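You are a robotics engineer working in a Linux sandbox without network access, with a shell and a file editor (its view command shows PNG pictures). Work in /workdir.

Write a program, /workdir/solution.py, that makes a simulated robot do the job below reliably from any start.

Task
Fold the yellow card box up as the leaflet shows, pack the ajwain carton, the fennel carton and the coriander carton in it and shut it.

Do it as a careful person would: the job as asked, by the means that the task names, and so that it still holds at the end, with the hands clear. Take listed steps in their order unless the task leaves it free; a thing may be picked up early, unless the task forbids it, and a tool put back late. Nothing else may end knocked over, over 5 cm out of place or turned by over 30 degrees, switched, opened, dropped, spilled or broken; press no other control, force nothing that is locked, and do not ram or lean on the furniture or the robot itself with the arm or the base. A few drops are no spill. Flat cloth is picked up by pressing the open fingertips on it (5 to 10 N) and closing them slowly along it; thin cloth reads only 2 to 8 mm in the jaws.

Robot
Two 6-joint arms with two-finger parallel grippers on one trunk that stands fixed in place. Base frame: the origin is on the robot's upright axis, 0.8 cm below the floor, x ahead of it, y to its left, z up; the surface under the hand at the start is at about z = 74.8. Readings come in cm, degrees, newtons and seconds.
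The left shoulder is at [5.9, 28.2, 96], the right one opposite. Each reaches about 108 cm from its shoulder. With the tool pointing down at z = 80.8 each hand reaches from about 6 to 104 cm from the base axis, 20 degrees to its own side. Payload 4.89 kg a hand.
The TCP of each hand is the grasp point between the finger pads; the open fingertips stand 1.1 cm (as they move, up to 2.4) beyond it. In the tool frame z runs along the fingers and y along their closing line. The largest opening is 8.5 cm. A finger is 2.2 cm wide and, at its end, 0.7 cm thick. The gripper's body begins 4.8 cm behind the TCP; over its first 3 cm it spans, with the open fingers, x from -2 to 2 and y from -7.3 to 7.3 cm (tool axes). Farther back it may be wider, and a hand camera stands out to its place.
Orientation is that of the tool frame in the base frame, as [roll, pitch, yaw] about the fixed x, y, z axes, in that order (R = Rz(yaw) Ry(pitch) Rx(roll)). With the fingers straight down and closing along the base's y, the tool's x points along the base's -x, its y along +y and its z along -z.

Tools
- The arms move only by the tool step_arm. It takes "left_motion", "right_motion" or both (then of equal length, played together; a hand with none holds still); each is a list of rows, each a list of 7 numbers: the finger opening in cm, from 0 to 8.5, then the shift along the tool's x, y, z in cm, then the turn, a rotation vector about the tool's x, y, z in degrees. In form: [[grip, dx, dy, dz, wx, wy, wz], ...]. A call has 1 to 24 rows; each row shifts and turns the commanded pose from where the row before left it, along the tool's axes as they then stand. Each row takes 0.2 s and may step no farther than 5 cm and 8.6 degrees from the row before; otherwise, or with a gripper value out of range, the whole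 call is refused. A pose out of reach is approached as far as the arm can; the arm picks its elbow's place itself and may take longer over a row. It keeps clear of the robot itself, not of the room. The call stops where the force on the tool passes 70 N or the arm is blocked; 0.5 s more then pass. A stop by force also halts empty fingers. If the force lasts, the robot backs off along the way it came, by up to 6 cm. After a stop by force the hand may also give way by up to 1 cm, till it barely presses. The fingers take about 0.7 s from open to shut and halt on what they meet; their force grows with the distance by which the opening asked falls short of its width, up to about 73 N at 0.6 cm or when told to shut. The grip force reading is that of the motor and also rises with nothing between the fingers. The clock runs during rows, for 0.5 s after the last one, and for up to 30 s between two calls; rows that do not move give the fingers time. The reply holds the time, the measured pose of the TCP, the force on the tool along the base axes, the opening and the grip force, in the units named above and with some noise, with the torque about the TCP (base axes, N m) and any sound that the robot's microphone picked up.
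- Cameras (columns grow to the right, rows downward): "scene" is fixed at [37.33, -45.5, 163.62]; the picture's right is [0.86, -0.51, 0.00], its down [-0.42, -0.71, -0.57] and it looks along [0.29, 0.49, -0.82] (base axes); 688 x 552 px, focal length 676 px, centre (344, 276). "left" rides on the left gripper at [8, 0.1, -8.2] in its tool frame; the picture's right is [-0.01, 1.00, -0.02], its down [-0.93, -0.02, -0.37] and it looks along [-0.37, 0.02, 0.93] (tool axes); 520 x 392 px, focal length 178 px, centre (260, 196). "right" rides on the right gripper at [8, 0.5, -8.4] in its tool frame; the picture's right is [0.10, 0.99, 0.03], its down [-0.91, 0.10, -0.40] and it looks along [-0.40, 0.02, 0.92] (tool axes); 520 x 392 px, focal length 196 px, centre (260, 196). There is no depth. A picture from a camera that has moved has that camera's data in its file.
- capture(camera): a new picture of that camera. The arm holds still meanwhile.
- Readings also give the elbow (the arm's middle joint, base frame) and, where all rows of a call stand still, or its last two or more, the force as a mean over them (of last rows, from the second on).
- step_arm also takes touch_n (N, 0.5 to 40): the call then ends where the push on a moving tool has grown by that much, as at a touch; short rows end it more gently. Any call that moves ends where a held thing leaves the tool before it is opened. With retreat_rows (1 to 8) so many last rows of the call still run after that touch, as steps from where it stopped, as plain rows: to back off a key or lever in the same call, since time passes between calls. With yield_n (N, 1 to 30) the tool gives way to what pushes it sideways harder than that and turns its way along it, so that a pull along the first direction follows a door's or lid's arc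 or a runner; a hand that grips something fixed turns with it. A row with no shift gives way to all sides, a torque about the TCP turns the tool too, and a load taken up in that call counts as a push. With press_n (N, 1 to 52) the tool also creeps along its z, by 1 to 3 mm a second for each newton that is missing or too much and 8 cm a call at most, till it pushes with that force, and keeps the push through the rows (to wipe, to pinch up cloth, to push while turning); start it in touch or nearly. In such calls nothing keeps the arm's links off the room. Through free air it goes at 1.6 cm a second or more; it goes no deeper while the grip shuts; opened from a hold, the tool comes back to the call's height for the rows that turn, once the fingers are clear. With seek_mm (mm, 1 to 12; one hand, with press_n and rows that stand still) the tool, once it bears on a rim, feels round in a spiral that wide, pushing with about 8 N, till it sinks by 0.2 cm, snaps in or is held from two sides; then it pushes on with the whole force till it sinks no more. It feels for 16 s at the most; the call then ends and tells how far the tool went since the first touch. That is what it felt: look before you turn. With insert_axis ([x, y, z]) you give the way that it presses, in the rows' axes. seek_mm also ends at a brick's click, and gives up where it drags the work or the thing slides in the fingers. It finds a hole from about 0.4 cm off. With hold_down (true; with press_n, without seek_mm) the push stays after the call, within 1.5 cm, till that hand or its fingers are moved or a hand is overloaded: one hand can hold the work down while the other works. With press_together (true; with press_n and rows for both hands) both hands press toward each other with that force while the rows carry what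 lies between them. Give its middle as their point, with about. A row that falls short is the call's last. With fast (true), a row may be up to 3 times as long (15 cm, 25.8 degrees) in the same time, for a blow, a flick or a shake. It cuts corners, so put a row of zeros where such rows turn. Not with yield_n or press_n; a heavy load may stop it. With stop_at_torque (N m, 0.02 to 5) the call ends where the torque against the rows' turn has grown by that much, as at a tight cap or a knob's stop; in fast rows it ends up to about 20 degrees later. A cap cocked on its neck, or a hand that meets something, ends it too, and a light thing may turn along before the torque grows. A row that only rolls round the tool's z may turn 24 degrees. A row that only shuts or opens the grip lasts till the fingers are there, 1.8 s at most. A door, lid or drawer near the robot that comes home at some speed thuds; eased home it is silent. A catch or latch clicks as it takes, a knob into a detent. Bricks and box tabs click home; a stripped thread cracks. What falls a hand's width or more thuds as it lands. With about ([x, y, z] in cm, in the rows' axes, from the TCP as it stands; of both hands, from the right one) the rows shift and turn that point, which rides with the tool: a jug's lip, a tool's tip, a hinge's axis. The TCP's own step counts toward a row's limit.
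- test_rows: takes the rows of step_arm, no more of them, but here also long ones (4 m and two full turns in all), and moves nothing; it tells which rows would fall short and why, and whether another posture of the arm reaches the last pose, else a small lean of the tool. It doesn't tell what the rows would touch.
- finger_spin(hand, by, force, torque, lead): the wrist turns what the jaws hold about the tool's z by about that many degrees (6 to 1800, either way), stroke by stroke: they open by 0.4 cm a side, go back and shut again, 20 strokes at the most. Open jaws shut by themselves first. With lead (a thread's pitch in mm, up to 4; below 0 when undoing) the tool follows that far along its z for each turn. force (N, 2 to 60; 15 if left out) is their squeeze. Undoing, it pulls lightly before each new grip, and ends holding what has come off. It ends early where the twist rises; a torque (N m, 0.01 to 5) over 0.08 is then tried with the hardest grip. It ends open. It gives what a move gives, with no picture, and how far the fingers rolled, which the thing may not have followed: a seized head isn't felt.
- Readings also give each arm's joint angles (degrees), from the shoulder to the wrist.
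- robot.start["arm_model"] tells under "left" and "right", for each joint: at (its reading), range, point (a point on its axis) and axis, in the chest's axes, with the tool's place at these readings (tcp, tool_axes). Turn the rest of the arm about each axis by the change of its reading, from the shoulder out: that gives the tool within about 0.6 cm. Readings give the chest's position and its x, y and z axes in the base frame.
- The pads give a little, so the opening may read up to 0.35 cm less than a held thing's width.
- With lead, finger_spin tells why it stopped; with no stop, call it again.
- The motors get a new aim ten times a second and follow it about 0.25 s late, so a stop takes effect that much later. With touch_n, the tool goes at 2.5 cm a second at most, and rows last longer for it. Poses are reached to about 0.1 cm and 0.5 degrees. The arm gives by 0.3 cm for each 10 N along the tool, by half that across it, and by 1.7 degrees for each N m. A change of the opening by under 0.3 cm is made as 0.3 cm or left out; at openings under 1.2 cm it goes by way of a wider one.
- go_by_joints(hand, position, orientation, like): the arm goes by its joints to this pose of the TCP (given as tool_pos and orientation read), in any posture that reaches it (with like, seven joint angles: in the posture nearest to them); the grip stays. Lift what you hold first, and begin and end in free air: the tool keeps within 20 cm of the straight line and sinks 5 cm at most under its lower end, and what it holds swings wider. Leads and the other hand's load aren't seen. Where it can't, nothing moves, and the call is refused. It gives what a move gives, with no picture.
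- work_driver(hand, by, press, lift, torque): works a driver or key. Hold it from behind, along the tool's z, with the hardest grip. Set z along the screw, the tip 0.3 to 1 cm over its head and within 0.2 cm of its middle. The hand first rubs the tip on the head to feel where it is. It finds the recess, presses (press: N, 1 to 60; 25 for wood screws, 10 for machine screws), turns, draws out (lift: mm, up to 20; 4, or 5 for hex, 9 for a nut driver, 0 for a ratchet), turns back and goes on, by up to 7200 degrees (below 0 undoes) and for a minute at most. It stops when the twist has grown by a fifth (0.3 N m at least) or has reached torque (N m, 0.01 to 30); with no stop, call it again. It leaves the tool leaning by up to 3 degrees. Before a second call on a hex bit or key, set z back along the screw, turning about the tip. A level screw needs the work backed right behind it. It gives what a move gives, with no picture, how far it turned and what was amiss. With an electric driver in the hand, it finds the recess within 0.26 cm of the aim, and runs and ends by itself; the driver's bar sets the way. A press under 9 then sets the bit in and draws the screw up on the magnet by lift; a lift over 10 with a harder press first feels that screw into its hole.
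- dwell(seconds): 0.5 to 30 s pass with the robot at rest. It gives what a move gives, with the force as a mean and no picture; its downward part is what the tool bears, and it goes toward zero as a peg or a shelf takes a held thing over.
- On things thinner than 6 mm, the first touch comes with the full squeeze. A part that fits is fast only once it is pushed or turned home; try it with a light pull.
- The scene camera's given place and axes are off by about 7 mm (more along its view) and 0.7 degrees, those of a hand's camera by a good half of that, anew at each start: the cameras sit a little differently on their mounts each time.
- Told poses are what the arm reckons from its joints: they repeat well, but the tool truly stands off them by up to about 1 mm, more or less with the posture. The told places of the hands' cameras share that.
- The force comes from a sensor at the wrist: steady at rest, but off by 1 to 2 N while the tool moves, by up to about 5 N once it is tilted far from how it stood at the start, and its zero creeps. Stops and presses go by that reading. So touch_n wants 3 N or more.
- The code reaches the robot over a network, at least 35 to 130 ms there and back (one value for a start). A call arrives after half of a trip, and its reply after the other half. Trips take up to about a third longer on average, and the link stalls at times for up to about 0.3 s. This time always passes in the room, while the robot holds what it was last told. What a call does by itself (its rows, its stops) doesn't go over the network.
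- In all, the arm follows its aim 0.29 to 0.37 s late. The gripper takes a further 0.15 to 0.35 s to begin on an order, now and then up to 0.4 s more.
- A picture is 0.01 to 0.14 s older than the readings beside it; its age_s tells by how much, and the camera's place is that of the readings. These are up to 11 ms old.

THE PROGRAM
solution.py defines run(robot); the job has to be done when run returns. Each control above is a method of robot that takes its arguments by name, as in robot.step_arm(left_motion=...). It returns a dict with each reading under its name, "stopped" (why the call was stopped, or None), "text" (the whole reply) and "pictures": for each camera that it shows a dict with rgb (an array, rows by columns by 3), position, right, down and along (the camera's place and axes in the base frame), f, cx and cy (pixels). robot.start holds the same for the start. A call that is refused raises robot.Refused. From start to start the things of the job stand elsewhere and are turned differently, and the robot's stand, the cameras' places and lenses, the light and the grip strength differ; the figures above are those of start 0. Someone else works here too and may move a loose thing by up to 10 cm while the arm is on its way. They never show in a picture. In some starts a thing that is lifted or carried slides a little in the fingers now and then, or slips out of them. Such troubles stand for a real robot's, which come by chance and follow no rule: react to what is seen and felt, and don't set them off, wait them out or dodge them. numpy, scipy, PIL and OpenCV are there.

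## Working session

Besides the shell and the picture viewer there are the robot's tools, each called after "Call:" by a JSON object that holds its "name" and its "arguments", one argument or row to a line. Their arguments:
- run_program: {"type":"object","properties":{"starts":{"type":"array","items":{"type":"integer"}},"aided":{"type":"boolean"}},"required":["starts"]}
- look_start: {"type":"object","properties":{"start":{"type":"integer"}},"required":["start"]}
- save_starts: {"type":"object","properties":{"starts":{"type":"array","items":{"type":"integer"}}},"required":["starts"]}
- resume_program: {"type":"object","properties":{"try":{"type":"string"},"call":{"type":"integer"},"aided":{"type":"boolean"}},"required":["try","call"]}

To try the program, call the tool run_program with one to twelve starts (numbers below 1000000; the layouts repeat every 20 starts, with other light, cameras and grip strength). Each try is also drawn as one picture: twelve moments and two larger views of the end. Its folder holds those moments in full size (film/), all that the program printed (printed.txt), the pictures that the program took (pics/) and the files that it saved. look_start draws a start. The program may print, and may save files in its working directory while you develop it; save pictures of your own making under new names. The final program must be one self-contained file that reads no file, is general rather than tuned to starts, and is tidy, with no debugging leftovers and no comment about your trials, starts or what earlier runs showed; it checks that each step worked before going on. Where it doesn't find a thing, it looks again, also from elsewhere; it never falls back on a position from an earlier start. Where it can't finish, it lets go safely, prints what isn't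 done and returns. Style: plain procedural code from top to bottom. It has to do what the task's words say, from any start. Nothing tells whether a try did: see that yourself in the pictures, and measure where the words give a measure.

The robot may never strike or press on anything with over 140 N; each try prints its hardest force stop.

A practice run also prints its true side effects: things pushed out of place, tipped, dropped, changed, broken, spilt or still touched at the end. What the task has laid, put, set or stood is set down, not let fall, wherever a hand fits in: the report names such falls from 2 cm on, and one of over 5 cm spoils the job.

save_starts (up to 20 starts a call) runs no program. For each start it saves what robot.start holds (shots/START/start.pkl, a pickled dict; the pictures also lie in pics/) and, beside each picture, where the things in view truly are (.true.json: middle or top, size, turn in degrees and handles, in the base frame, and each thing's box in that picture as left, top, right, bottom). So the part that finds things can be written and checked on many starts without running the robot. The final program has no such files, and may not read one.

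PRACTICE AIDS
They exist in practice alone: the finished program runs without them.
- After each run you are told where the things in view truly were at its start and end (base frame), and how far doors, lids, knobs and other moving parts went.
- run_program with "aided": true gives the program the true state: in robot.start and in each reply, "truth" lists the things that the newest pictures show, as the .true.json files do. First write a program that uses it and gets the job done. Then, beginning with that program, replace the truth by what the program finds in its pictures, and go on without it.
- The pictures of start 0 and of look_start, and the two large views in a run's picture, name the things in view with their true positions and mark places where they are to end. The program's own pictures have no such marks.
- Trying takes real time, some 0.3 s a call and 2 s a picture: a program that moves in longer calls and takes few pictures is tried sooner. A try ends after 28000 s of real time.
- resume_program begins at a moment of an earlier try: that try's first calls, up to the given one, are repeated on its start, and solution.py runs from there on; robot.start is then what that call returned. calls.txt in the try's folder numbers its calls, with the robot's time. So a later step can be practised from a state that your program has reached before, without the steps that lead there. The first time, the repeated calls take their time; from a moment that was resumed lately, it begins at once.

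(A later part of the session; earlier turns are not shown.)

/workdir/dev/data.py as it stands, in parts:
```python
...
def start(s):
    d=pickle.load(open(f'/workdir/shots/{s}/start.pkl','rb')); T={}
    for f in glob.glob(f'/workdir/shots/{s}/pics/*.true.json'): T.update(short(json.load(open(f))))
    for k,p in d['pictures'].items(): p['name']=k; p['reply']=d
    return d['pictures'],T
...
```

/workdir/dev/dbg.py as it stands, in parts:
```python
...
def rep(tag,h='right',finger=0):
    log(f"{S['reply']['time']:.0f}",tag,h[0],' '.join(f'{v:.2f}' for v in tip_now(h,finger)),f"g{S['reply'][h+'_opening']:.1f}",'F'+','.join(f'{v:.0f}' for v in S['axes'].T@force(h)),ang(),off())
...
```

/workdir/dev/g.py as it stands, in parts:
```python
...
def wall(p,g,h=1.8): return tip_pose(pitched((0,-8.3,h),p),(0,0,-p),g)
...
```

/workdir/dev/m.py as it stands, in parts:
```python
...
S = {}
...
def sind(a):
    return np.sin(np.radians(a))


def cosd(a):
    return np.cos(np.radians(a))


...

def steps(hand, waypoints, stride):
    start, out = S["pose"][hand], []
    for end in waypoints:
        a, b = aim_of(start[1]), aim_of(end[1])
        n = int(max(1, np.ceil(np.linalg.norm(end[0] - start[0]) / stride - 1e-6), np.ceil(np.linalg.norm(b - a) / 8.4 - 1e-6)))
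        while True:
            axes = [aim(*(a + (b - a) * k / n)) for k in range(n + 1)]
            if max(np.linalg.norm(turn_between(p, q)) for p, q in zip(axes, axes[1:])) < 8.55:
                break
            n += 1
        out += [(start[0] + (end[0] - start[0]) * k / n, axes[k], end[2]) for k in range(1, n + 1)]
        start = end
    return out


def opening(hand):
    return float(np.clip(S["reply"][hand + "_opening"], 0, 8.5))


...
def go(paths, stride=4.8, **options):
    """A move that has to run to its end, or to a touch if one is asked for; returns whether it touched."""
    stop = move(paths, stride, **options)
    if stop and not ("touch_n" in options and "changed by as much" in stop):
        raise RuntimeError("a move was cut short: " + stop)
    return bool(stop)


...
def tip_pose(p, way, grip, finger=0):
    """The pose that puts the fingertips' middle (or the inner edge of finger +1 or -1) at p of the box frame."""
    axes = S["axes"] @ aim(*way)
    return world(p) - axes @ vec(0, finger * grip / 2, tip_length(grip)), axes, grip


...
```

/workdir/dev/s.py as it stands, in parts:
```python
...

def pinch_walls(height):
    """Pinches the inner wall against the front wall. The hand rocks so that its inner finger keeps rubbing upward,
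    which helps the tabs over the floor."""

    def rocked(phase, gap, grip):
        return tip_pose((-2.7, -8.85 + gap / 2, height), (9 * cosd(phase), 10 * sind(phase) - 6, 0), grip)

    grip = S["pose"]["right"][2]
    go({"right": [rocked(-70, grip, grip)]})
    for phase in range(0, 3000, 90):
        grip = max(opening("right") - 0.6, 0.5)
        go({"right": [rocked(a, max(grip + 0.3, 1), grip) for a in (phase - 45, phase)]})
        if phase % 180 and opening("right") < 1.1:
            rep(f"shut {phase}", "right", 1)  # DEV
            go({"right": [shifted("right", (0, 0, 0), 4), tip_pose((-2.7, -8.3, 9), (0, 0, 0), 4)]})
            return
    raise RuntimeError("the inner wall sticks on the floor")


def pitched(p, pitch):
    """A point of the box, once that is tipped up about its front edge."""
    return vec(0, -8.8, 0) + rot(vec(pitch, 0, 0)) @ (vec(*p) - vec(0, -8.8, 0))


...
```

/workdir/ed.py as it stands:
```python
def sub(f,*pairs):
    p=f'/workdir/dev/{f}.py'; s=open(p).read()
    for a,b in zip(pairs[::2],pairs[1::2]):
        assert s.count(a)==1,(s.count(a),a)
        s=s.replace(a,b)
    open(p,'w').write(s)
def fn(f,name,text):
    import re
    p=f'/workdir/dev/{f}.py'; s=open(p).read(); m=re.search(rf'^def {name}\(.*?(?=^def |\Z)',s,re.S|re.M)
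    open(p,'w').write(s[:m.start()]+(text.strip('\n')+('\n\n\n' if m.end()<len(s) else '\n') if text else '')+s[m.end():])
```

```bash
cd /workdir && ./sm 57; for s in 11 16 17 6 9; do echo "--- $s"; awk '/== 5/{f=1} /== 6/{f=0} f' runs/057_start$s/log.txt | grep -v "changed by as much" | cut -c1-200 | head -48; done
```

```text
start2: == done t=564.9;
start4: == done t=733.5;
start6: AGAIN RuntimeError('the front wall is not between the fingers') ['fold_back:1260', 'insist:999', 'fold_back_wall:1227', 'move_tray:1219', 'check_grip:1209'];AGAIN RuntimeError('the front wall is not between the fingers') ['fold_back:1260', 'insist:999', 'fold_back_wall:1227', 'move_tray:1219', 'check_grip:1209'];AGAIN RuntimeError('the front wall is not between the fingers') ['fold_back:1260', 'insist:999', 'fold_back_wall:1227', 'move_tray:1219', 'check_grip:1209'];AGAIN RuntimeError('the front wall is not between the fingers') ['fold_back:1260', 'insist:999', 'fold_back_wall:1227', 'move_tray:1219', 'check_grip:1209'];FAIL;
start7: == done t=591.3;
start8: == done t=626.5;
start9: AGAIN RuntimeError('the inner wall sticks on the floor') ['fold_front:1164', 'press_tabs:1149', 'pinch_walls:1132'];STOP stopped in row 1 (right hand): the force on the tool passed its limit ;AGAIN RuntimeError('a move was cut short: stopped in row 1 (right hand): the force on the tool passed its limit at 71 N (the readings are from after the stop); the commanded pose is now the measured one') ['fold_front:1162', 'roll_inner_wall:1111', 'go:152'];STOP stopped in row 1 (right hand): the force on the tool passed its limit ;AGAIN RuntimeError('a move was cut short: stopped in row 1 (right hand): the force on the tool passed its limit at 72 N (the readings are from after the stop); the commanded pose is now the measured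 one') ['fold_front:1162', 'roll_inner_wall:1111', 'go:152'];STOP stopped in row 1 (right hand): the force on the tool passed its limit ;AGAIN RuntimeError('a move was cut short: stopped in row 1 (right hand): the force on the tool passed its limit at 74 N (the readings are from after the stop); the commanded pose is now the measured one') ['fold_front:1162', 'roll_inner_wall:1111', 'go:152'];FAIL;
start11: STOP stopped in row 4 (right hand): the force on the tool passed its limit ;AGAIN RuntimeError('a move was cut short: stopped in row 4 (right hand): the force on the tool passed its limit at 70 N (the readings are from after the stop); the commanded pose is now the measured one') ['fold_front:1164', 'press_tabs:1148', 'go:152'];AGAIN RuntimeError('the tabs of the inner wall do not click home') ['fold_front:1166'];AGAIN RuntimeError('the tabs of the inner wall do not click home') ['fold_front:1166'];AGAIN RuntimeError('the tabs of the inner wall do not click home') ['fold_front:1166'];FAIL;
start15: == done t=548.6;
start16: AGAIN RuntimeError('a move was cut short: kept stopping') ['fold_front:1164', 'press_tabs:1149', 'pinch_walls:1124', 'go:152'];STOP stopped in row 1 (right hand): the force on the tool passed its limit ;AGAIN RuntimeError('a move was cut short: stopped in row 1 (right hand): the force on the tool passed its limit at 79 N (the readings are from after the stop); the commanded pose is now the measured one') ['fold_front:1162', 'roll_inner_wall:1111', 'go:152'];STOP stopped in row 1 (right hand): the force on the tool passed its limit ;AGAIN RuntimeError('a move was cut short: stopped in row 1 (right hand): the force on the tool passed its limit at 73 N (the readings are from after the stop); the commanded pose is now the measured one') ['fold_front:1162',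 'roll_inner_wall:1111', 'go:152'];STOP stopped in row 1 (right hand): the force on the tool passed its limit ;AGAIN RuntimeError('a move was cut short: stopped in row 1 (right hand): the force on the tool passed its limit at 79 N (the readings are from after the stop); the commanded pose is now the measured one') ['fold_front:1162', 'roll_inner_wall:1111', 'go:152'];FAIL;
start17: STOP stopped in row 4 (right hand): the force on the tool passed its limit ;AGAIN RuntimeError('a move was cut short: stopped in row 4 (right hand): the force on the tool passed its limit at 70 N (the readings are from after the stop); the commanded pose is now the measured one') ['fold_front:1164', 'press_tabs:1148', 'go:152'];STOP stopped in row 15 (right hand): the force on the tool passed its limit;AGAIN RuntimeError('a move was cut short: stopped in row 15 (right hand): the force on the tool passed its limit at 73 N (the readings are from after the stop); the commanded pose is now the measured one') ['fold_front:1162', 'roll_inner_wall:1108', 'go:152'];AGAIN RuntimeError('the tabs of the inner wall do not click home') ['fold_front:1166'];STOP stopped in row 1 (right hand): the force on the tool passed its limit ;AGAIN RuntimeError('a move was cut short: stopped in row 1 (right hand): the force on the tool passed its limit at 74 N (the readings are from after the stop); the commanded pose is now the measured one') ['fold_front:1162', 'roll_inner_wall:1111', 'go:152'];FAIL;
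start18: == done t=567.4;
start19: == done t=673.3;
--- 11
== 5 fold the front wall t=286.6
291 table r 0.12 -19.47 0.03 g7.5 F-0,0,0 nfe=69 | 0.1 0.0 0.2
293 edge r 0.02 -18.54 0.00 g7.6 F0,-14,3  | 0.1 0.1 0.0
296 lifted r -0.04 -14.20 7.16 g7.5 F-1,1,-0 wt=5 | 0.1 0.3 0.1
298 off r 0.00 -16.05 8.14 g7.5 F-1,1,-0  | 0.1 0.3 0.1
302 tipped r -0.03 -2.05 7.37 g5.5 F-0,-0,0  | 0.1 0.3 0.1
  scan front wall [47, 16, 0]:134 [1, 1, 0]:195
308 look32 box a0.78 at 56.0,19.2,-1 err -0.1 0.0 0.1 -0.1 fw1/0 wt1/5 fs74/74 ns76/76 iw-0/-2
316 look33 box a0.78 at 56.1,19.2,-2 err -0.0 0.0 0.1 -0.2
324 look34 box a0.79 at 56.2,19.3,-2 err -0.0 0.0 0.1 -0.2
330 table r -0.02 -19.40 0.01 g7.5 F0,0,0  | 0.1 -0.0 0.2
331 edge r 0.03 -18.60 -0.00 g7.6 F2,-14,2  | 0.1 0.0 0.1
334 lifted r -0.01 -14.33 7.20 g7.5 F-0,-1,-2 fw=40 wt=18 iw=8 | 0.1 0.1 -0.1
336 off r -0.01 -16.13 8.21 g7.5 F0,1,-0 fw=13 wt=7 iw=0 | 0.1 0.1 -0.1
340 tipped r 0.05 -2.03 7.70 g5.5 F-1,-1,6 fw=96 wt=40 iw=13 ffe=112 ns=72 nfe=112 | 0.1 0.1 -0.1
STOP stopped in row 2 (left hand): the held thing left the tool; the comman
  scan front wall [47, 18, 1]:173 [47, 17, 2]:178
348 look35 box a0.73 at 56.2,19.4,-2 err -0.1 0.0 0.1 0.1 fw47/48 wt18/17 iw2/1 fs72/72 ns72/72
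358 side held l 9.10 2.50 2.23 g0.3 F-2,-2,9 fw=45 wt=17 iw=1 fs=90 ffe=87 nfe=70 | -0.0 0.0 -0.0
359 (80, 25, 5, -10.8) r -3.90 -9.42 8.20 g8.5 F0,1,-3 fw=82 wt=20 ffe=89 nfe=87 | -0.0 0.0 -0.0
361 (82, 26, 5, -9.25) r -3.90 -9.13 8.13 g7.3 F0,1,-3 ns=89 nfe=89 | -0.0 0.0 -0.0
363 (87, 87, 8, -9.25) r -4.27 -6.13 5.60 g6.0 F-0,-0,3 fw=90 wt=71 iw=12 | 0.1 0.3 -0.7
367 swung r -2.75 -5.21 5.36 g5.5 F-1,-1,2 wt=77 iw=8 | 0.1 0.1 -0.2
377 pinched r -2.74 -5.90 1.76 g2.8 F-1,0,4 wt=98 iw=50 | 0.1 0.1 -0.0
STOP stopped in row 2 (right hand): the held thing left the tool; the comma
386 shut 270 r -2.69 -7.78 2.16 g0.9 F3,1,1 wt=68 iw=112 | 0.0 0.0 -0.5
390 pressed r 0.02 -7.78 5.05 g0.0 F-5,-2,24 fw=50 wt=56 iw=67 | 0.1 -0.0 -0.0
STOP stopped in row 2 (right hand): the held thing left the tool; the comma
STOP stopped in row 2 (right hand): the held thing left the tool; the comma
STOP stopped in row 1 (right hand): the held thing left the tool; the comma
STOP stopped in row 1 (right hand): the held thing left the tool; the comma
STOP stopped in row 1 (right hand): the held thing left the tool; the comma
STOP stopped in row 1 (right hand): the held thing left the tool; the comma
STOP stopped in row 1 (right hand): the held thing left the tool; the comma
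STOP stopped in row 1 (right hand): the held thing left the tool; the comma
STOP stopped in row 1 (right hand): the held thing left the tool; the comma
424 shut 810 r -2.49 -7.68 4.53 g0.8 F-12,-11,63 fw=23 wt=122 iw=4 ns=92 | 0.3 0.5 -1.0
428 pressed r -3.92 -7.62 5.17 g0.0 F-7,-2,39 fw=34 wt=86 iw=39 ns=88 nfe=96 | 0.1 0.1 -0.0
STOP stopped in row 2 (right hand): the held thing left the tool; the comma
STOP stopped in row 2 (right hand): the held thing left the tool; the comma
444 shut 450 r -2.48 -7.70 4.55 g0.8 F-15,-9,64 fw=23 wt=123 iw=2 ns=92 nfe=88 | 0.3 0.5 -0.8
449 pressed r 2.13 -7.75 4.35 g0.0 F-4,-1,26 wt=96 iw=32 ns=81 nfe=93 | 0.1 0.1 -0.2
STOP stopped in row 4 (right hand): the force on the tool passed its limit 
AGAIN RuntimeError('a move was cut short: stopped in row 4 (right hand): the force on the tool passed its limit at 70 N (the readings are from after the stop); the commanded pose is now the measured o
451 end l 9.19 2.62 2.21 g0.3 F-1,1,2 fw=36 iw=26 ns=88 | 0.1 0.2 -0.2
451 end r -2.58 -7.73 4.76 g2.1 F1,-0,4  | 0.1 0.2 -0.2
464 look36 box a0.41 at 57.0,19.3,1 err 1.0 -0.3 0.1 2.2
  scan front wall [86, 90, 90]:31 [38, 59, 43]:37
--- 16
== 5 fold the front wall t=254.5
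259 table r 0.02 -19.41 0.05 g7.5 F0,0,1 nfe=69 | -0.1 -0.0 -0.2
260 edge r 0.04 -18.65 0.05 g7.7 F0,-12,1  | -0.0 0.0 0.0
263 lifted r 0.02 -14.60 7.34 g7.6 F-0,-4,1 fw=32 wt=23 iw=14 | 0.0 0.2 -0.0
265 off r 0.00 -16.08 8.22 g7.5 F0,0,-0 fw=11 wt=6 iw=0 | 0.0 0.2 -0.0
269 tipped r -0.04 -2.16 7.70 g5.6 F-0,-2,5 fw=96 wt=38 iw=14 fs=72 ffe=112 ns=72 nfe=112 | 0.0 0.2 -0.0
STOP stopped in row 2 (left hand): the held thing left the tool; the comman
  scan front wall [47, 15, -1]:152 [51, 5, 4]:149
276 look30 box a0.69 at 71.2,14.4,-13 err 0.1 0.1 0.0 -0.0 fw47/47 wt15/16 fs72/72 ns72/72 iw-1/1
286 side held l 9.21 2.45 2.25 g0.3 F-3,-1,9 fw=44 wt=16 iw=1 fs=90 ffe=87 nfe=69 | 0.1 -0.1 0.0
287 (80, 25, 5, -10.8) r -3.91 -9.43 8.14 g8.5 F-1,-3,-0 fw=84 wt=18 ffe=89 nfe=87 | 0.2 -0.1 0.0
288 (82, 26, 5, -9.25) r -3.92 -9.16 8.06 g7.2 F-1,-5,-0 ns=86 | 0.2 -0.0 0.0
290 (87, 87, 8, -9.25) r -4.23 -6.12 5.53 g5.9 F3,0,5 fw=89 wt=74 iw=12 ns=89 nfe=90 | 0.1 0.1 -0.6
294 swung r -2.75 -5.20 5.35 g5.7 F-3,1,2 wt=79 iw=8 | 0.1 0.0 -0.1
302 pinched r -2.66 -5.83 1.77 g3.0 F2,2,5 wt=98 iw=48 | 0.1 0.0 0.0
314 shut 450 r -2.69 -7.91 2.32 g0.9 F-1,-1,4 wt=64 iw=116 | 0.2 -0.0 0.4
317 pressed r 0.03 -7.83 5.11 g0.0 F-3,-1,21 fw=49 wt=53 iw=69 | 0.2 -0.0 0.4
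STOP stopped in row 2 (right hand): the held thing left the tool; the comma
STOP stopped in row 1 (right hand): the held thing left the tool; the comma
STOP stopped in row 1 (right hand): the held thing left the tool; the comma
STOP stopped in row 1 (right hand): the held thing left the tool; the comma
STOP stopped in row 1 (right hand): the held thing left the tool; the comma
STOP stopped in row 1 (right hand): the held thing left the tool; the comma
STOP stopped in row 1 (right hand): the held thing left the tool; the comma
STOP stopped in row 1 (right hand): the held thing left the tool; the comma
STOP stopped in row 1 (right hand): the held thing left the tool; the comma
STOP stopped in row 1 (right hand): the held thing left the tool; the comma
STOP stopped in row 1 (right hand): the held thing left the tool; the comma
STOP stopped in row 1 (right hand): the held thing left the tool; the comma
STOP stopped in row 1 (right hand): the held thing left the tool; the comma
STOP stopped in row 1 (right hand): the held thing left the tool; the comma
STOP stopped in row 1 (right hand): the held thing left the tool; the comma
STOP stopped in row 1 (right hand): the held thing left the tool; the comma
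STOP stopped in row 1 (right hand): the held thing left the tool; the comma
STOP stopped in row 1 (right hand): the held thing left the tool; the comma
STOP stopped in row 1 (right hand): the held thing left the tool; the comma
STOP stopped in row 1 (right hand): the held thing left the tool; the comma
STOP stopped in row 1 (right hand): the held thing left the tool; the comma
STOP stopped in row 1 (right hand): the held thing left the tool; the comma
STOP stopped in row 1 (right hand): the held thing left the tool; the comma
STOP stopped in row 1 (right hand): the held thing left the tool; the comma
STOP stopped in row 1 (right hand): the held thing left the tool; the comma
STOP stopped in row 1 (right hand): the held thing left the tool; the comma
STOP stopped in row 1 (right hand): the held thing left the tool; the comma
STOP stopped in row 1 (right hand): the held thing left the tool; the comma
STOP stopped in row 1 (right hand): the held thing left the tool; the comma
STOP stopped in row 1 (right hand): the held thing left the tool; the comma
STOP stopped in row 1 (right hand): the held thing left the tool; the comma
--- 17
== 5 fold the front wall t=208.6
213 table r 0.07 -19.45 0.02 g7.5 F-0,-1,2 ns=78 nfe=70 | 0.0 0.0 -0.0
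215 edge r -0.05 -18.67 0.04 g7.6 F-1,-15,2  | 0.0 0.0 -0.0
218 lifted r -0.05 -14.48 7.38 g7.6 F1,-4,1 fw=28 wt=33 iw=14 | 0.0 0.1 -0.0
220 off r -0.05 -16.04 8.23 g7.5 F0,-0,0 fw=9 wt=11 iw=0 | 0.0 0.1 -0.0
224 tipped r -0.06 -2.06 7.81 g5.6 F-2,-2,6 fw=96 wt=39 iw=14 fs=72 ffe=113 ns=72 nfe=113 | 0.1 0.1 -0.2
STOP stopped in row 2 (left hand): the held thing left the tool; the comman
  scan front wall [47, 17, 1]:167 [41, 22, 6]:176
233 look24 box a0.68 at 67.3,0.9,-7 err 0.0 -0.0 0.0 0.1 fw47/47 wt17/16 fs73/72 ns71/72 iw1/1
243 side held l 9.05 2.52 2.30 g0.3 F-5,-2,10 fw=41 wt=16 iw=1 fs=90 ffe=86 nfe=70 | -0.1 0.0 -0.0
245 (80, 25, 5, -10.8) r -3.99 -9.58 8.24 g8.5 F-4,-1,1 fw=81 wt=20 ffe=89 ns=68 nfe=86 | -0.1 0.0 -0.0
247 (82, 26, 5, -9.25) r -3.98 -9.17 8.21 g7.2 F-3,-0,1 iw=4 ns=89 nfe=89 | -0.1 0.1 -0.3
249 (87, 87, 8, -9.25) r -4.25 -6.27 5.62 g6.0 F-1,0,5 fw=90 wt=73 iw=10 | 0.1 0.1 -0.2
253 swung r -2.78 -5.32 5.45 g5.6 F-1,-1,2 wt=77 | 0.0 0.0 -0.2
264 pinched r -2.76 -5.89 1.93 g3.0 F-0,0,6 wt=98 iw=48 | 0.0 0.0 -0.0
276 shut 450 r -2.74 -7.87 2.66 g0.9 F-1,1,5 wt=62 iw=118 | 0.0 0.0 0.1
280 pressed r -0.05 -7.87 5.05 g0.0 F-4,0,22 fw=53 wt=54 iw=69 | 0.0 0.0 0.1
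STOP stopped in row 4 (right hand): the force on the tool passed its limit 
AGAIN RuntimeError('a move was cut short: stopped in row 4 (right hand): the force on the tool passed its limit at 70 N (the readings are from after the stop); the commanded pose is now the measured o
283 end l 9.20 2.56 2.22 g0.3 F-0,-1,1 fw=49 wt=57 iw=60 ns=86 nfe=84 | 0.0 0.0 0.1
283 end r -2.75 -7.99 5.17 g2.2 F-1,-2,6  | 0.0 0.0 0.1
296 look25 box a0.50 at 67.2,0.9,-7 err -0.1 0.0 0.0 0.1
  scan front wall [92, 90, 90]:64 [43, 59, 43]:77
300 look26 box a0.48 at 66.8,1.0,-8 err -0.5 0.1 0.0 -1.2 fw43/44 wt60/53 iw43/60
  WRONG inner wall 43 59.9
310 side held l 9.24 2.41 2.19 g0.3 F0,-2,7 fw=43 wt=53 ffe=87 ns=82 nfe=79 | 0.1 0.1 -0.1
311 (80, 25, 5, -10.8) r -3.94 -9.39 7.77 g8.4 F-3,0,0  | 0.0 0.1 -0.1
313 (82, 26, 5, -9.25) r -3.92 -9.08 7.93 g7.3 F-4,-1,1 ns=86 nfe=82 | 0.1 0.2 -0.1
315 (87, 87, 8, -9.25) r -4.14 -6.15 5.20 g6.0 F-1,1,4 wt=56 iw=68 ns=90 nfe=87 | 0.1 0.3 -0.1
STOP stopped in row 15 (right hand): the force on the tool passed its limit
AGAIN RuntimeError('a move was cut short: stopped in row 15 (right hand): the force on the tool passed its limit at 73 N (the readings are from after the stop); the commanded pose is now the measured 
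319 end l 11.19 4.11 2.25 g0.4 F5,-2,1 fw=40 wt=75 iw=38 fs=92 ns=83 nfe=84 | 2.6 0.3 10.3
319 end r -4.63 -9.00 4.18 g6.4 F-5,0,0  | 2.6 0.3 10.3
332 look27 box a0.38 at 69.0,1.7,-1 err 0.0 0.0 0.0 -0.1
  scan front wall [35, 58, 43]:75 [36, 49, 31]:113
340 look28 box a0.58 at 68.9,1.7,-1 err -0.1 0.0 0.0 0.0 fw37/38 wt48/46 iw30/31
350 side held l 9.12 2.62 2.17 g0.3 F-2,-1,9 fw=34 wt=46 iw=31 fs=90 ns=77 nfe=70 | -0.1 0.2 -0.7
352 (80, 25, 5, -10.8) r -3.84 -9.33 7.99 g8.4 F-2,1,0 fw=38 wt=50 iw=35 | -0.1 0.2 -0.7
353 (82, 26, 5, -9.25) r -4.02 -9.06 8.07 g7.3 F-7,-1,2 fw=21 wt=54 iw=39 ns=86 nfe=73 | 0.1 0.3 -1.0
355 (87, 87, 8, -9.25) r -4.20 -6.10 5.20 g6.0 F-1,-1,0 fw=5 ffe=70 ns=90 nfe=70 | 0.0 0.3 -1.3
358 swung r -2.68 -5.11 5.28 g5.6 F-1,-1,1 fw=0 wt=51 ns=77 | 0.1 0.1 -0.4
369 pinched r -2.65 -5.84 1.47 g2.9 F1,-0,0 fw=5 wt=58 iw=44 | 0.0 0.2 -0.7
376 shut 270 r -2.61 -7.83 1.82 g0.6 F0,0,1  | 0.0 0.1 -0.7
380 pressed r 0.06 -7.86 3.99 g0.0 F1,-1,1 wt=51 iw=38 nfe=64 | 0.0 0.1 -0.7
388 shut 90 r -2.55 -7.77 1.89 g0.7 F0,-1,1  | -0.0 0.1 -0.5
391 pressed r -3.94 -7.89 3.53 g0.0 F0,-1,1  | -0.0 0.1 -0.5
398 shut 90 r -2.58 -7.75 1.83 g0.8 F1,-0,1  | 0.0 0.2 -0.5
402 pressed r 2.04 -7.77 3.29 g0.0 F1,-0,0  | 0.0 0.2 -0.7
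--- 6
== 5 fold the front wall t=207.4
212 table r 0.10 -19.39 0.17 g7.5 F-0,-1,2 nfe=69 | -0.0 0.0 -0.3
214 edge r 0.03 -18.60 0.17 g7.6 F0,-12,2  | 0.0 0.1 -0.1
216 lifted r 0.04 -14.40 7.50 g7.5 F3,-6,3 fw=32 wt=25 iw=14 | 0.0 0.2 -0.1
218 off r -0.02 -16.08 8.15 g7.5 F-0,-1,0 fw=10 wt=7 iw=0 | 0.0 0.2 -0.3
222 tipped r -0.07 -2.09 7.78 g5.5 F-1,-2,6 fw=96 wt=40 iw=13 ffe=112 ns=73 nfe=112 | 0.0 0.2 -0.3
STOP stopped in row 2 (left hand): the held thing left the tool; the comman
  scan front wall [48, 16, 0]:191 [41, 22, 6]:198
229 look25 box a0.76 at 65.5,5.2,2 err 0.0 0.0 -0.1 0.2 fw48/47 wt16/17 fs73/73 ns73/73 iw0/1
240 side held l 9.14 2.47 2.23 g0.3 F-2,-1,10 fw=45 wt=17 iw=1 fs=90 ffe=87 nfe=70 | 0.0 -0.1 0.1
241 (80, 25, 5, -10.8) r -3.95 -9.56 8.05 g8.5 F1,0,-0 fw=83 wt=20 ffe=89 nfe=87 | 0.1 -0.0 -0.1
242 (82, 26, 5, -9.25) r -3.99 -9.22 8.11 g7.3 F1,-0,-0 ns=86 | 0.1 -0.0 -0.2
244 (87, 87, 8, -9.25) r -4.31 -6.24 5.40 g5.9 F-1,-2,4 fw=90 wt=77 iw=11 ns=89 nfe=90 | 0.1 0.3 -0.9
248 swung r -2.83 -5.25 5.35 g5.7 F-1,-1,3 wt=80 iw=8 | 0.1 0.0 -0.3
258 pinched r -2.74 -6.06 1.69 g2.8 F-1,-2,5 wt=98 iw=52 | 0.1 -0.0 0.1
TEXT ['heard: click, click']
STOP stopped in row 2 (right hand): the held thing left the tool; the comma
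266 shut 270 r -2.62 -7.86 1.95 g1.0 F3,1,-0 wt=75 iw=106 | -0.1 -0.0 -0.6
270 pressed r 0.07 -8.16 4.86 g1.0 F-2,-6,22  | 0.1 0.1 -0.4
--- 9
== 5 fold the front wall t=307.1
313 table r 0.11 -19.35 0.01 g7.5 F-1,0,1 ns=78 nfe=70 | -0.1 0.1 -0.1
315 edge r -0.01 -18.69 0.02 g7.7 F0,-14,1  | -0.1 0.1 -0.1
318 lifted r -0.00 -14.43 7.35 g7.5 F1,-5,2 fw=28 wt=32 iw=14 | -0.0 0.1 -0.1
320 off r -0.02 -16.03 8.18 g7.5 F-1,-0,1 fw=9 wt=12 iw=0 | -0.0 0.1 -0.1
325 tipped r -0.01 -2.06 7.73 g5.6 F-2,-2,6 fw=96 wt=40 iw=14 fs=73 ffe=112 ns=73 nfe=112 | -0.0 0.1 0.1
STOP stopped in row 2 (left hand): the held thing left the tool; the comman
  scan front wall [47, 16, 0]:174 [44, 19, 4]:175
333 look35 box a0.70 at 70.5,5.4,4 err 0.0 0.0 0.0 -0.3 fw47/47 wt16/17 fs73/73 ns73/73 iw1/1
343 side held l 9.20 2.45 2.27 g0.3 F-1,-3,9 fw=44 wt=17 iw=1 fs=90 ffe=87 nfe=71 | -0.0 -0.0 -0.3
344 (80, 25, 5, -10.8) r -3.94 -9.54 8.16 g8.5 F-2,-2,2 fw=81 wt=21 ffe=89 ns=71 nfe=86 | 0.0 0.1 -0.1
346 (82, 26, 5, -9.25) r -4.00 -9.17 8.15 g7.3 F-2,-4,1 ns=87 nfe=89 | 0.0 0.1 -0.4
349 (87, 87, 8, -9.25) r -4.28 -6.14 5.49 g5.9 F-1,-0,6 fw=90 wt=74 iw=12 | 0.1 0.3 -1.2
352 swung r -2.77 -5.24 5.44 g5.7 F-2,-1,3 wt=77 iw=8 nfe=91 | 0.1 0.2 -1.1
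364 pinched r -2.68 -5.83 1.86 g3.0 F-0,1,8 wt=98 iw=57 ns=90 | 0.1 0.2 -1.1
380 shut 630 r -2.60 -7.83 2.45 g0.9 F5,-0,4 wt=64 iw=115 | -0.0 0.1 -0.4
384 pressed r -0.04 -7.91 5.05 g0.0 F-6,0,23 fw=51 wt=53 iw=69 nfe=88 | -0.0 0.1 -0.4
STOP stopped in row 2 (right hand): the held thing left the tool; the comma
AGAIN RuntimeError('the inner wall sticks on the floor') ['fold_front:1164', 'press_tabs:1149', 'pinch_walls:1132']
434 end l 9.17 2.38 2.22 g0.3 F-2,-0,10 fw=57 | -0.0 0.1 -0.9
434 end r -2.54 -5.30 2.15 g7.6 F-1,1,5  | -0.0 0.1 -0.9
453 look36 box a0.55 at 70.5,3.6,4 err -0.0 -0.0 0.0 0.2
  scan front wall [97, 90, 90]:72 [44, 58, 40]:104
457 look37 box a0.49 at 70.5,3.7,3 err -0.0 0.1 0.0 -0.1 fw48/49 wt59/50 iw41/61
  WRONG inner wall 41 60.8
466 side held l 9.15 2.53 1.75 g0.3 F-4,-0,14 fw=48 wt=50 iw=61 ffe=87 ns=82 nfe=80 | -0.0 -0.1 0.5
468 (80, 25, 5, -10.8) r -3.93 -9.55 7.89 g8.5 F0,-1,2  | -0.0 -0.1 0.5
469 (82, 26, 5, -9.25) r -3.95 -9.22 7.88 g7.2 F-2,-4,2 ns=87 nfe=85 | 0.0 -0.1 0.3
471 (87, 87, 8, -9.25) r -4.16 -6.25 5.24 g6.0 F0,-1,3 wt=56 iw=65 ns=90 nfe=88 | 0.1 0.0 -0.4
475 swung r -3.54 -6.11 5.87 g6.2 F-42,-29,27 fw=67 wt=84 iw=29 fs=92 nfe=123 | 2.8 -1.3 17.2
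STOP stopped in row 1 (right hand): the force on the tool passed its limit 
AGAIN RuntimeError('a move was cut short: stopped in row 1 (right hand): the force on the tool passed its limit at 71 N (the readings are from after the stop); the commanded pose is now the measured o
477 end l 11.05 4.50 1.74 g1.0 F8,7,1 wt=76 iw=38 | 3.1 -0.5 15.9
477 end r -3.70 -8.99 4.34 g4.4 F-12,-8,8  | 3.1 -0.5 15.9
489 look38 box a0.61 at 71.8,4.9,7 err -0.1 -0.1 0.0 -0.3
  scan front wall [46, 58, 40]:97 [47, 55, 40]:97
493 look39 box a0.54 at 71.8,5.0,7 err -0.0 0.1 0.0 -0.1 fw47/49 wt57/46 iw40/50
  WRONG wall top 57 46.1
  WRONG inner wall 40 50.2
503 side held l 9.19 2.47 2.22 g0.3 F-4,0,14 fw=48 wt=46 iw=50 fs=90 ns=77 nfe=76 | 0.0 0.1 0.0
504 (80, 25, 5, -10.8) r -3.63 -9.31 7.98 g8.5 F0,-2,2  | 0.0 0.1 0.0
506 (82, 26, 5, -9.25) r -3.69 -8.98 8.05 g7.4 F-2,-4,3 ns=90 nfe=86 | 0.0 0.1 0.0
508 (87, 87, 8, -9.25) r -4.10 -6.09 5.31 g6.0 F-5,-5,4 fw=45 wt=58 iw=65 fs=92 ns=92 | 0.2 1.0 -4.2
512 swung r -3.34 -5.96 6.08 g6.4 F-45,-33,24 fw=69 wt=86 iw=26 nfe=115 | 2.9 -1.2 17.7
STOP stopped in row 1 (right hand): the force on the tool passed its limit 
AGAIN RuntimeError('a move was cut short: stopped in row 1 (right hand): the force on the tool passed its limit at 72 N (the readings are from after the stop); the commanded pose is now the measured o
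513 end l 11.12 4.42 2.25 g1.0 F7,6,2 wt=73 iw=41 ns=90 nfe=111 | 3.2 -0.5 16.7
513 end r -3.47 -8.81 4.61 g5.3 F-9,-4,7  | 3.2 -0.5 16.7
```

```bash
cd /workdir && for s in 2 4 7 8 15 18 19; do echo "--- $s"; awk '/pinched/{f=1} /== 6/{f=0} f' runs/057_start$s/log.txt | grep -v "changed by as much" | cut -c1-200 | head -12; done; echo; awk '/== 6/{f=1} f' runs/057_start6/log.txt | head -8 | cut -c1-200;  for s in 1 5 10 12 14 15 7 9 13; do echo "--- 54 $s"; awk '/swung/{f=1} /== 6/{f=0} f' runs/054_start$s/log.txt | grep -v "changed by as much" | cut -c1-160 | head -9; done; cat runs/056_start9/log.txt | cut -c1-160 | head -40
```

```text
--- 2
266 pinched r -2.77 -5.85 1.68 g3.0 F-1,2,4 wt=98 iw=49 | 0.1 -0.0 -0.1
STOP stopped in row 2 (right hand): the held thing left the tool; the comma
TEXT ['heard: click, click']
STOP stopped in row 2 (right hand): the held thing left the tool; the comma
STOP stopped in row 1 (right hand): the held thing left the tool; the comma
279 shut 270 r -2.66 -7.87 1.93 g1.0 F3,4,-1 wt=81 iw=100 | 0.0 0.0 -0.2
282 pressed r 0.01 -7.88 5.13 g0.0 F-7,-0,24 wt=94 iw=85 | 0.1 -0.0 0.1
--- 4
434 pinched r -2.80 -6.01 1.68 g2.9 F-0,2,4 wt=98 iw=50 | 0.1 -0.1 0.3
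STOP stopped in row 2 (right hand): the held thing left the tool; the comma
442 shut 270 r -2.68 -7.88 1.96 g0.9 F-1,-0,-1 wt=70 iw=110 | 0.0 -0.0 -0.4
TEXT ['heard: click, click']
445 pressed r 0.03 -7.89 5.04 g0.0 F-5,-0,23 wt=90 iw=89 | 0.1 -0.1 -0.1
--- 7
276 pinched r -2.58 -5.86 1.52 g2.8 F0,2,3 wt=98 iw=58 | 0.1 0.5 -2.2
298 shut 1170 r -2.66 -7.90 1.67 g0.9 F-1,1,-1 wt=70 iw=110 | 0.1 0.0 -0.0
TEXT ['heard: click, click']
302 pressed r 0.14 -7.83 5.02 g0.0 F-4,-0,26 wt=90 iw=89 | 0.1 0.0 -0.0
--- 8
326 pinched r -2.67 -5.92 1.83 g3.0 F-1,1,5 wt=98 iw=49 | 0.1 0.1 -0.2
336 shut 270 r -2.79 -7.88 2.20 g1.0 F2,3,-2 wt=72 iw=108 | 0.0 0.0 -0.2
TEXT ['heard: click, click']
339 pressed r 0.04 -7.97 5.05 g0.0 F-5,-1,21 wt=87 iw=92 | 0.0 0.0 -0.2
STOP stopped in row 2 (right hand): the held thing left the tool; the comma
--- 15
247 pinched r -2.75 -5.87 1.79 g3.0 F-0,2,4 wt=98 iw=49 ns=90 | 0.1 0.1 -0.1
STOP stopped in row 2 (right hand): the held thing left the tool; the comma
260 shut 450 r -2.71 -7.87 2.16 g1.0 F-0,1,3 wt=71 iw=109 | 0.1 0.0 0.3
TEXT ['heard: click, click']
263 pressed r 0.02 -7.85 5.05 g0.0 F-6,1,23 wt=91 iw=88 | 0.1 0.0 0.3
--- 18
273 pinched r -2.72 -5.82 1.77 g2.9 F1,1,5 wt=98 iw=49 | 0.1 0.1 -0.1
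STOP stopped in row 2 (right hand): the held thing left the tool; the comma
STOP stopped in row 2 (right hand): the held thing left the tool; the comma
STOP stopped in row 2 (right hand): the held thing left the tool; the comma
286 shut 270 r -2.70 -7.72 2.05 g1.0 F3,1,0 wt=79 iw=101 | 0.1 0.2 -0.4
TEXT ['heard: click, click']
289 pressed r -0.02 -7.92 5.04 g0.0 F-5,-1,22 wt=89 iw=90 | 0.1 0.1 -0.4
STOP stopped in row 2 (right hand): the held thing left the tool; the comma
--- 19
330 pinched r -2.70 -5.82 1.79 g3.0 F-0,2,6 wt=98 iw=52 ns=90 | 0.1 0.3 -0.5
341 shut 450 r -2.74 -7.84 2.25 g1.0 F1,2,1 wt=71 iw=109 | 0.1 0.0 0.3
TEXT ['heard: click, click']
344 pressed r 0.01 -7.89 5.06 g0.0 F-4,-0,20 wt=87 iw=92 | 0.1 0.1 0.3

== 6 fold the back wall t=273.2
277 look26 box a0.44 at 68.1,3.6,5 err 0.4 0.1 -0.1 1.0
  tray room 2.4 3.1 (72+4j) 10
285 wall r 0.04 -8.30 2.18 g0.3 F-1,-0,10 fw=1 wt=29 iw=61 fs=77 ffe=70 ns=77 nfe=69 | -0.5 5.7 -0.0 TILT1
AGAIN RuntimeError('the front wall is not between the fingers') ['fold_back:1260', 'insist:999', 'fold_back_wall:1227', 'move_tray:1219', 'check_grip:1209']
285 end l 1.13 24.73 23.58 g8.5 F-0,0,-0  | -0.5 5.7 -0.0 TILT1
285 end r 0.04 -8.30 2.18 g0.3 F-1,-0,10  | -0.5 5.7 -0.0 TILT1
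TEXT ['heard: thud']
--- 54 1
203 swung r -2.64 -5.25 5.33 g5.7 F-0,-1,3 wt=80 iw=8 | 0.1 -0.0 -0.1
213 pinched r -2.70 -6.07 1.86 g2.8 F0,-1,5 wt=98 iw=50 ns=90 | 0.1 -0.0 -0.0
222 shut r -2.69 -7.92 1.91 g0.9 F-1,-0,1 wt=71 iw=109 | 0.1 -0.0 -0.0
TEXT ['heard: click, click']
226 pressed r -0.00 -7.93 5.02 g0.0 F-6,-2,23 wt=92 iw=87 | 0.1 -0.1 0.1
  clicks 2
--- 54 5
277 swung r -2.64 -5.30 5.37 g5.6 F-0,-3,2 wt=80 iw=8 | 0.1 0.1 -0.6
287 pinched r -2.61 -6.08 1.88 g2.7 F2,1,4 wt=98 iw=50 | 0.0 0.0 -0.3
297 shut r -2.71 -7.92 1.98 g1.0 F-1,-0,1 wt=70 iw=110 | -0.0 -0.1 -0.1
TEXT ['heard: click, click']
300 pressed r 0.03 -7.95 5.05 g0.0 F-5,-1,22 wt=90 iw=90 | 0.0 -0.0 -0.3
  clicks 2
--- 54 10
337 swung r -2.72 -5.29 5.32 g5.6 F-0,-2,3 wt=77 iw=8 nfe=91 | 0.1 0.3 -0.2
348 pinched r -2.67 -6.09 2.00 g2.6 F-1,1,8 wt=98 iw=52 ns=90 | 0.1 0.2 -0.1
358 shut r -2.66 -7.94 2.05 g0.9 F-1,2,2 wt=71 iw=109 | 0.0 -0.1 0.2
TEXT ['heard: click, click']
362 pressed r -0.02 -7.97 5.02 g0.0 F-5,-2,21 wt=88 iw=92 | 0.1 0.0 0.2
STOP stopped in row 2 (right hand): the held thing left the tool; the comma
  clicks 2
--- 54 12
205 swung r -2.66 -5.29 5.39 g5.6 F-0,2,4 wt=79 | 0.1 0.1 -0.1
215 pinched r -2.61 -5.99 1.94 g2.9 F1,1,7 wt=98 iw=49 | 0.1 0.0 0.2
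STOP stopped in row 1 (right hand): the held thing left the tool; the comma
TEXT ['heard: click, click']
226 shut r -2.70 -7.79 1.92 g1.0 F-0,1,2 wt=80 iw=100 | 0.1 0.1 -0.1
  clicks 2
--- 54 14
380 swung r -2.64 -5.20 5.26 g5.6 F1,-2,2 wt=82 iw=8 | 0.2 0.1 -0.3
391 pinched r -2.67 -6.13 1.79 g2.7 F0,-1,4 wt=98 iw=53 ns=90 | 0.2 0.0 -0.1
STOP stopped in row 1 (right hand): the held thing left the tool; the comma
401 shut r -2.73 -7.87 1.86 g0.9 F-1,0,2 wt=74 iw=106 | 0.2 0.0 -0.3
TEXT ['heard: click, click']
405 pressed r -0.02 -7.86 5.09 g0.0 F-5,-3,24 wt=92 iw=87 | 0.2 0.0 -0.2
  clicks 2
--- 54 15
230 swung r -2.69 -5.27 5.32 g5.7 F0,-0,3 wt=78 iw=8 | 0.2 0.1 -0.7
240 pinched r -2.63 -6.07 1.81 g2.8 F-0,2,4 wt=98 iw=51 | 0.1 0.0 -0.2
STOP stopped in row 1 (right hand): the held thing left the tool; the comma
TEXT ['heard: click, click']
252 shut r -2.72 -7.86 1.82 g1.0 F-1,2,1 wt=81 iw=99 | 0.1 0.0 0.2
  clicks 2
--- 54 7
258 swung r -2.64 -5.24 5.54 g5.7 F-3,-3,6 fw=90 wt=69 ns=69 nfe=126 | 0.0 1.6 -7.0
269 pinched r -2.52 -5.40 2.40 g4.0 F0,1,10 fw=76 wt=93 ns=86 nfe=120 | -0.1 1.1 -4.8
STOP stopped in row 1 (right hand): the held thing left the tool; the comma
282 shut r -2.65 -6.79 2.92 g3.1 F-1,-1,11 fw=71 nfe=105 | -0.1 1.1 -4.8
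291 pressed r -0.08 -8.38 4.33 g1.4 F-10,-11,15 fw=28 wt=118 iw=3 ffe=86 ns=79 nfe=98 | 0.0 0.6 -2.4
294 pressed r -3.22 -8.36 5.03 g0.9 F12,-10,21 fw=16 wt=107 iw=6 fs=80 ffe=69 ns=76 nfe=82 | -1.6 1.7 -10.1
STOP stopped in row 5 (right hand): the held thing left the tool; the comma
298 pressed r 3.02 -7.80 5.27 g0.0 F-8,1,28 fw=48 iw=8 fs=91 ffe=89 ns=86 nfe=104 | 0.4 -0.2 2.7
  clicks 0
--- 54 9
282 swung r -2.72 -5.09 5.33 g5.6 F-2,-1,3 wt=78 iw=8 | 0.1 0.3 -1.1
294 pinched r -2.64 -5.82 1.91 g2.8 F0,1,7 wt=98 iw=49 | 0.1 0.3 -0.9
304 shut r -2.67 -7.07 2.00 g1.9 F2,4,0 wt=89 iw=74 | -0.0 -0.1 0.1
308 pressed r -0.00 -7.90 5.00 g0.6 F-7,-3,22 fw=43 wt=71 iw=52 ffe=87 nfe=87 | -0.0 -0.0 0.0
STOP stopped in row 4 (right hand): the held thing left the tool; the comma
312 pressed r -3.96 -7.99 4.00 g0.0 F-0,-0,1 fw=19 wt=57 iw=42 ffe=80 ns=77 nfe=70 | -0.2 0.3 -1.4
316 pressed r 3.06 -8.02 4.05 g0.0 F0,-0,0  | -0.2 0.3 -1.4
  clicks 0
FAIL RuntimeError('the tabs of the inner wall do not click home') ['fold_front:1120']
--- 54 13
290 swung r -2.66 -5.22 5.38 g5.6 F0,-1,3 wt=79 iw=8 | 0.0 0.1 0.1
301 pinched r -2.66 -6.04 2.11 g2.8 F-1,0,7 wt=98 iw=50 ns=90 | 0.1 0.1 -0.1
STOP stopped in row 1 (right hand): the held thing left the tool; the comma
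312 shut r -2.65 -7.43 2.28 g1.4 F-1,2,2 wt=76 iw=94 | 0.1 -0.0 0.4
316 pressed r 0.03 -7.95 5.25 g0.0 F-6,-6,28 wt=70 iw=108 | 0.1 0.1 0.0
STOP stopped in row 2 (right hand): the held thing left the tool; the comma
320 pressed r -4.00 -7.97 5.24 g0.0 F-4,-6,28  | 0.1 0.1 0.1
323 pressed r 3.07 -7.99 5.22 g0.0 F-6,-5,26  | 0.1 0.1 0.1
  clicks 0
== 5 fold the front t=310.1
314 table r -0.02 -19.55 0.02 g7.5 F-0,0,1 fs=76 ffe=70 fbe=69 ns=78 nfe=70 nbe=70 | -0.0 0.1 -0.0
316 edge r -0.06 -18.66 0.04 g7.7 F-3,-12,1  | -0.0 0.1 -0.0
319 lifted r -0.02 -14.43 7.34 g7.6 F-1,-4,2 fw=30 wt=30 iw=14 | 0.0 0.1 -0.1
320 off r -0.04 -15.99 8.15 g7.5 F-0,0,0 fw=10 wt=11 iw=0 | 0.0 0.1 -0.1
325 tipped r -0.01 -1.95 7.76 g5.6 F-0,-2,6 fw=96 wt=40 iw=14 fs=73 ffe=113 ns=73 nfe=112 | 0.0 0.1 -0.1
  scan front wall 48:170 56:162
333 look1 box a0.70 at 69.9,5.4,5 err 0.0 0.0 0.0 -0.1 fw48/47 wt17/17 fs73/73 ns73/73
342 side held l 9.23 2.49 2.26 g0.3 F-1,-2,10 fw=44 wt=17 iw=1 fs=90 ffe=87 nfe=70 | 0.0 0.0 0.1
344 (80, 25, 5, -10.8) r -3.94 -9.43 8.15 g8.5 F-2,-3,2 fw=83 wt=21 ffe=89 nfe=87 | 0.1 0.0 0.1
346 (82, 26, 5, -9.25) r -3.93 -9.07 8.12 g7.3 F-2,-4,2 wt=23 ns=87 | 0.1 0.0 0.1
348 (87, 87, 8, -9.25) r -4.21 -6.11 5.50 g6.0 F-1,-1,5 fw=90 wt=73 iw=12 nfe=90 | 0.1 0.1 -0.5
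352 swung r -2.79 -5.13 5.37 g5.7 F-2,-1,4 wt=78 iw=8 | 0.1 0.1 -0.5
364 pinched r -2.72 -5.77 1.87 g3.0 F-2,-1,10 wt=98 iw=52 ns=90 | 0.1 0.1 -0.5
365 tilted r -2.75 -5.86 2.18 g2.9 F3,1,1 iw=50 | 0.1 0.1 -0.6
367 0 7.4 r -2.96 -6.41 2.31 g2.5 F-1,-4,2 iw=57 | 0.1 0.1 -0.2
369 90 4.3 r -2.73 -6.69 2.48 g2.1 F-1,-1,5  | 0.1 0.1 -0.2
371 180 14.8 r -2.53 -6.86 2.51 g2.1 F1,-2,5 wt=94 iw=66 | 0.1 0.1 -0.6
372 270 12.5 r -2.53 -6.90 2.60 g1.9 F5,-1,6  | 0.1 0.1 -0.5
374 360 13.2 r -2.67 -7.23 2.63 g1.8 F1,-4,7 wt=75 iw=94 | 0.1 0.0 0.1
376 450 4.8 r -2.64 -7.55 2.63 g1.3 F-0,-5,8 wt=72 iw=100 | 0.1 0.0 0.1
377 540 16.7 r -2.57 -7.69 2.54 g1.2 F4,-1,6 wt=69 iw=111 | 0.0 0.1 -0.2
379 630 7.5 r -2.58 -7.83 2.41 g1.0 F4,-1,3 wt=72 iw=108 | 0.0 0.1 -0.2
TEXT ['heard: click, click']
383 pressed r -0.04 -7.84 5.00 g0.0 F-6,-0,22 wt=90 iw=89 | 0.0 0.1 -0.2
  clicks 2
== done t=386.6
fw=89 wt=90 iw=89 fs=90 ffe=90 fbe=69 ns=89 nfe=90 nbe=70
```

```bash
cd /workdir && cat ed.py && python3 - <<'E'
from ed import *
fn('s','pinch_walls','''def pinch_walls(height):
    """Pinches the inner wall against the front wall. The hand rocks so that its inner finger keeps rubbing upward,
    which helps the tabs over the floor, and then the other way, which works them down into their slots."""

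    def rocked(phase, gap, grip):
        return tip_pose((-2.7, -8.85 + gap / 2, height), (9 * cosd(phase), 10 * sind(phase) - 6, 0), grip)

    phase, grip = -90, S["pose"]["right"][2]
    go({"right": [rocked(-70, grip, grip)]})
    while phase % 180 == 0 or opening("right") > 1.1:
        if phase > 3000:
            raise RuntimeError("the inner wall sticks on the floor")
        phase, grip = phase + 90, max(opening("right") - 0.6, 0.5)
        go({"right": [rocked(a, max(grip + 0.3, 1), grip) for a in (phase - 45, phase)]})
    rep(f"shut {phase}", "right", 1)  # DEV
    for _ in range(5):
        if S["events"].count("click") < 2:
            go({"right": [rocked(phase - a, 1, grip) for a in (45, 90, 135, 180)]})
            phase -= 180
            rep(f"back {phase}", "right", 1)  # DEV
    go({"right": [rocked(phase, gap, gap) for gap in (1.3, 2)] + [rocked(phase, 2, 4), tip_pose((-2.7, -8, 9), (0, 0, 0), 4)]})
    rep("released")  # DEV
''')
sub('m','''        n = int(max(1, np.ceil(np.linalg.norm(end[0] - start[0]) / stride - 1e-6), np.ceil(np.linalg.norm(b - a) / 8.4 - 1e-6)))
''','''        n = int(np.ceil(max(np.linalg.norm(end[0] - start[0]) / stride, np.linalg.norm(b - a) / 8.4) - 1e-6))
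        fingers = abs(end[2] - start[2])
        n = max(n, int(3 + fingers / 2.5) if n and fingers > 1.6 else 1)
''','''def steps(hand, waypoints, stride):
''','''def steps(hand, waypoints, stride):
    """Splits the way into rows, enough of them for the fingers to be there too at each waypoint."""
''')
E
sed -n '/^def steps/,/^def opening/p' dev/m.py; grep -n -iE "ajwain|grip |carried|crack|TEXT" runs/057_start19/log.txt | cut -c1-160
```

```text
def sub(f,*pairs):
    p=f'/workdir/dev/{f}.py'; s=open(p).read()
    for a,b in zip(pairs[::2],pairs[1::2]):
        assert s.count(a)==1,(s.count(a),a)
        s=s.replace(a,b)
    open(p,'w').write(s)
def fn(f,name,text):
    import re
    p=f'/workdir/dev/{f}.py'; s=open(p).read(); m=re.search(rf'^def {name}\(.*?(?=^def |\Z)',s,re.S|re.M)
    open(p,'w').write(s[:m.start()]+(text.strip('\n')+('\n\n\n' if m.end()<len(s) else '\n') if text else '')+s[m.end():])
def steps(hand, waypoints, stride):
    """Splits the way into rows, enough of them for the fingers to be there too at each waypoint."""
    start, out = S["pose"][hand], []
    for end in waypoints:
        a, b = aim_of(start[1]), aim_of(end[1])
        n = int(np.ceil(max(np.linalg.norm(end[0] - start[0]) / stride, np.linalg.norm(b - a) / 8.4) - 1e-6))
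        fingers = abs(end[2] - start[2])
        n = max(n, int(3 + fingers / 2.5) if n and fingers > 1.6 else 1)
        while True:
            axes = [aim(*(a + (b - a) * k / n)) for k in range(n + 1)]
            if max(np.linalg.norm(turn_between(p, q)) for p, q in zip(axes, axes[1:])) < 8.55:
                break
            n += 1
        out += [(start[0] + (end[0] - start[0]) * k / n, axes[k], end[2]) for k in range(1, n + 1)]
        start = end
    return out


def opening(hand):
3:17 look2 ajwain a0.81 at 82.2,-3.8,-76 w4.04 err -0.1 0.1 -0 w4.1 tilt0
9:25 look6 ajwain a0.92 at 82.1,-3.9,-76 w4.06 err -0.2 -0.0 -0 w4.1 tilt0
10:  near ajwain 0.8
11:  grip 4.06 0.1
12:  grip 4.02 1.4
13:  grip 3.98 0.8
14:  grip 3.94 2.6
15:  carried 2.1
16:46 look7 ajwain a0.86 at 74.0,-35.8,-4 w4.13 err -0.1 0.1 -0 w4.1 tilt0
21:  grip 3.98 0.2
22:  grip 3.94 1.9
23:  carried 2.1
29:  grip 3.98 1.4
30:  grip 3.94 2.7
31:  carried 2.7
97:TEXT ['heard: click, click']
127:483 look40 ajwain a0.88 at 74.2,-36.0,-4 w4.14 err 0.1 -0.1 -0 w4.1 tilt0
128:  near ajwain 0.92
129:  grip 3.98 0.4
130:TEXT ['heard: crack']
131:  grip 3.94 0.0
132:  grip 3.90 0.0
133:  grip 3.86 0.0
134:  grip 3.82 0.1
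135:  grip 3.78 0.0
136:  grip 3.74 0.0
137:  grip 3.70 0.1
138:  grip 3.66 0.1
139:  grip 3.62 0.2
140:  grip 3.58 0.0
141:  grip 3.54 0.0
142:  grip 3.50 0.0
143:514 look41 ajwain a0.76 at 74.2,-36.0,-4 w3.61 err 0.1 -0.0 1 w4.1 tilt0
144:  near ajwain 0.67
145:  grip 3.61 0.0
146:  grip 3.57 0.0
147:  grip 3.53 0.1
148:  grip 3.49 0.1
149:  grip 3.45 0.1
150:  grip 3.41 0.0
151:  grip 3.37 0.2
152:  grip 3.33 0.7
153:  grip 3.29 1.6
154:  carried 2.0
155:545 look42 ajwain a0.62 at 76.8,7.3,-81 w3.73 err 0.1 -0.1 -2 w4.1 tilt0
159:  grip 3.98 1.6
160:  carried 1.0
166:  grip 4.02 1.0
167:  grip 3.98 0.5
169:  grip 3.94 0.7
170:  grip 3.90 2.2
171:  carried 2.1
```

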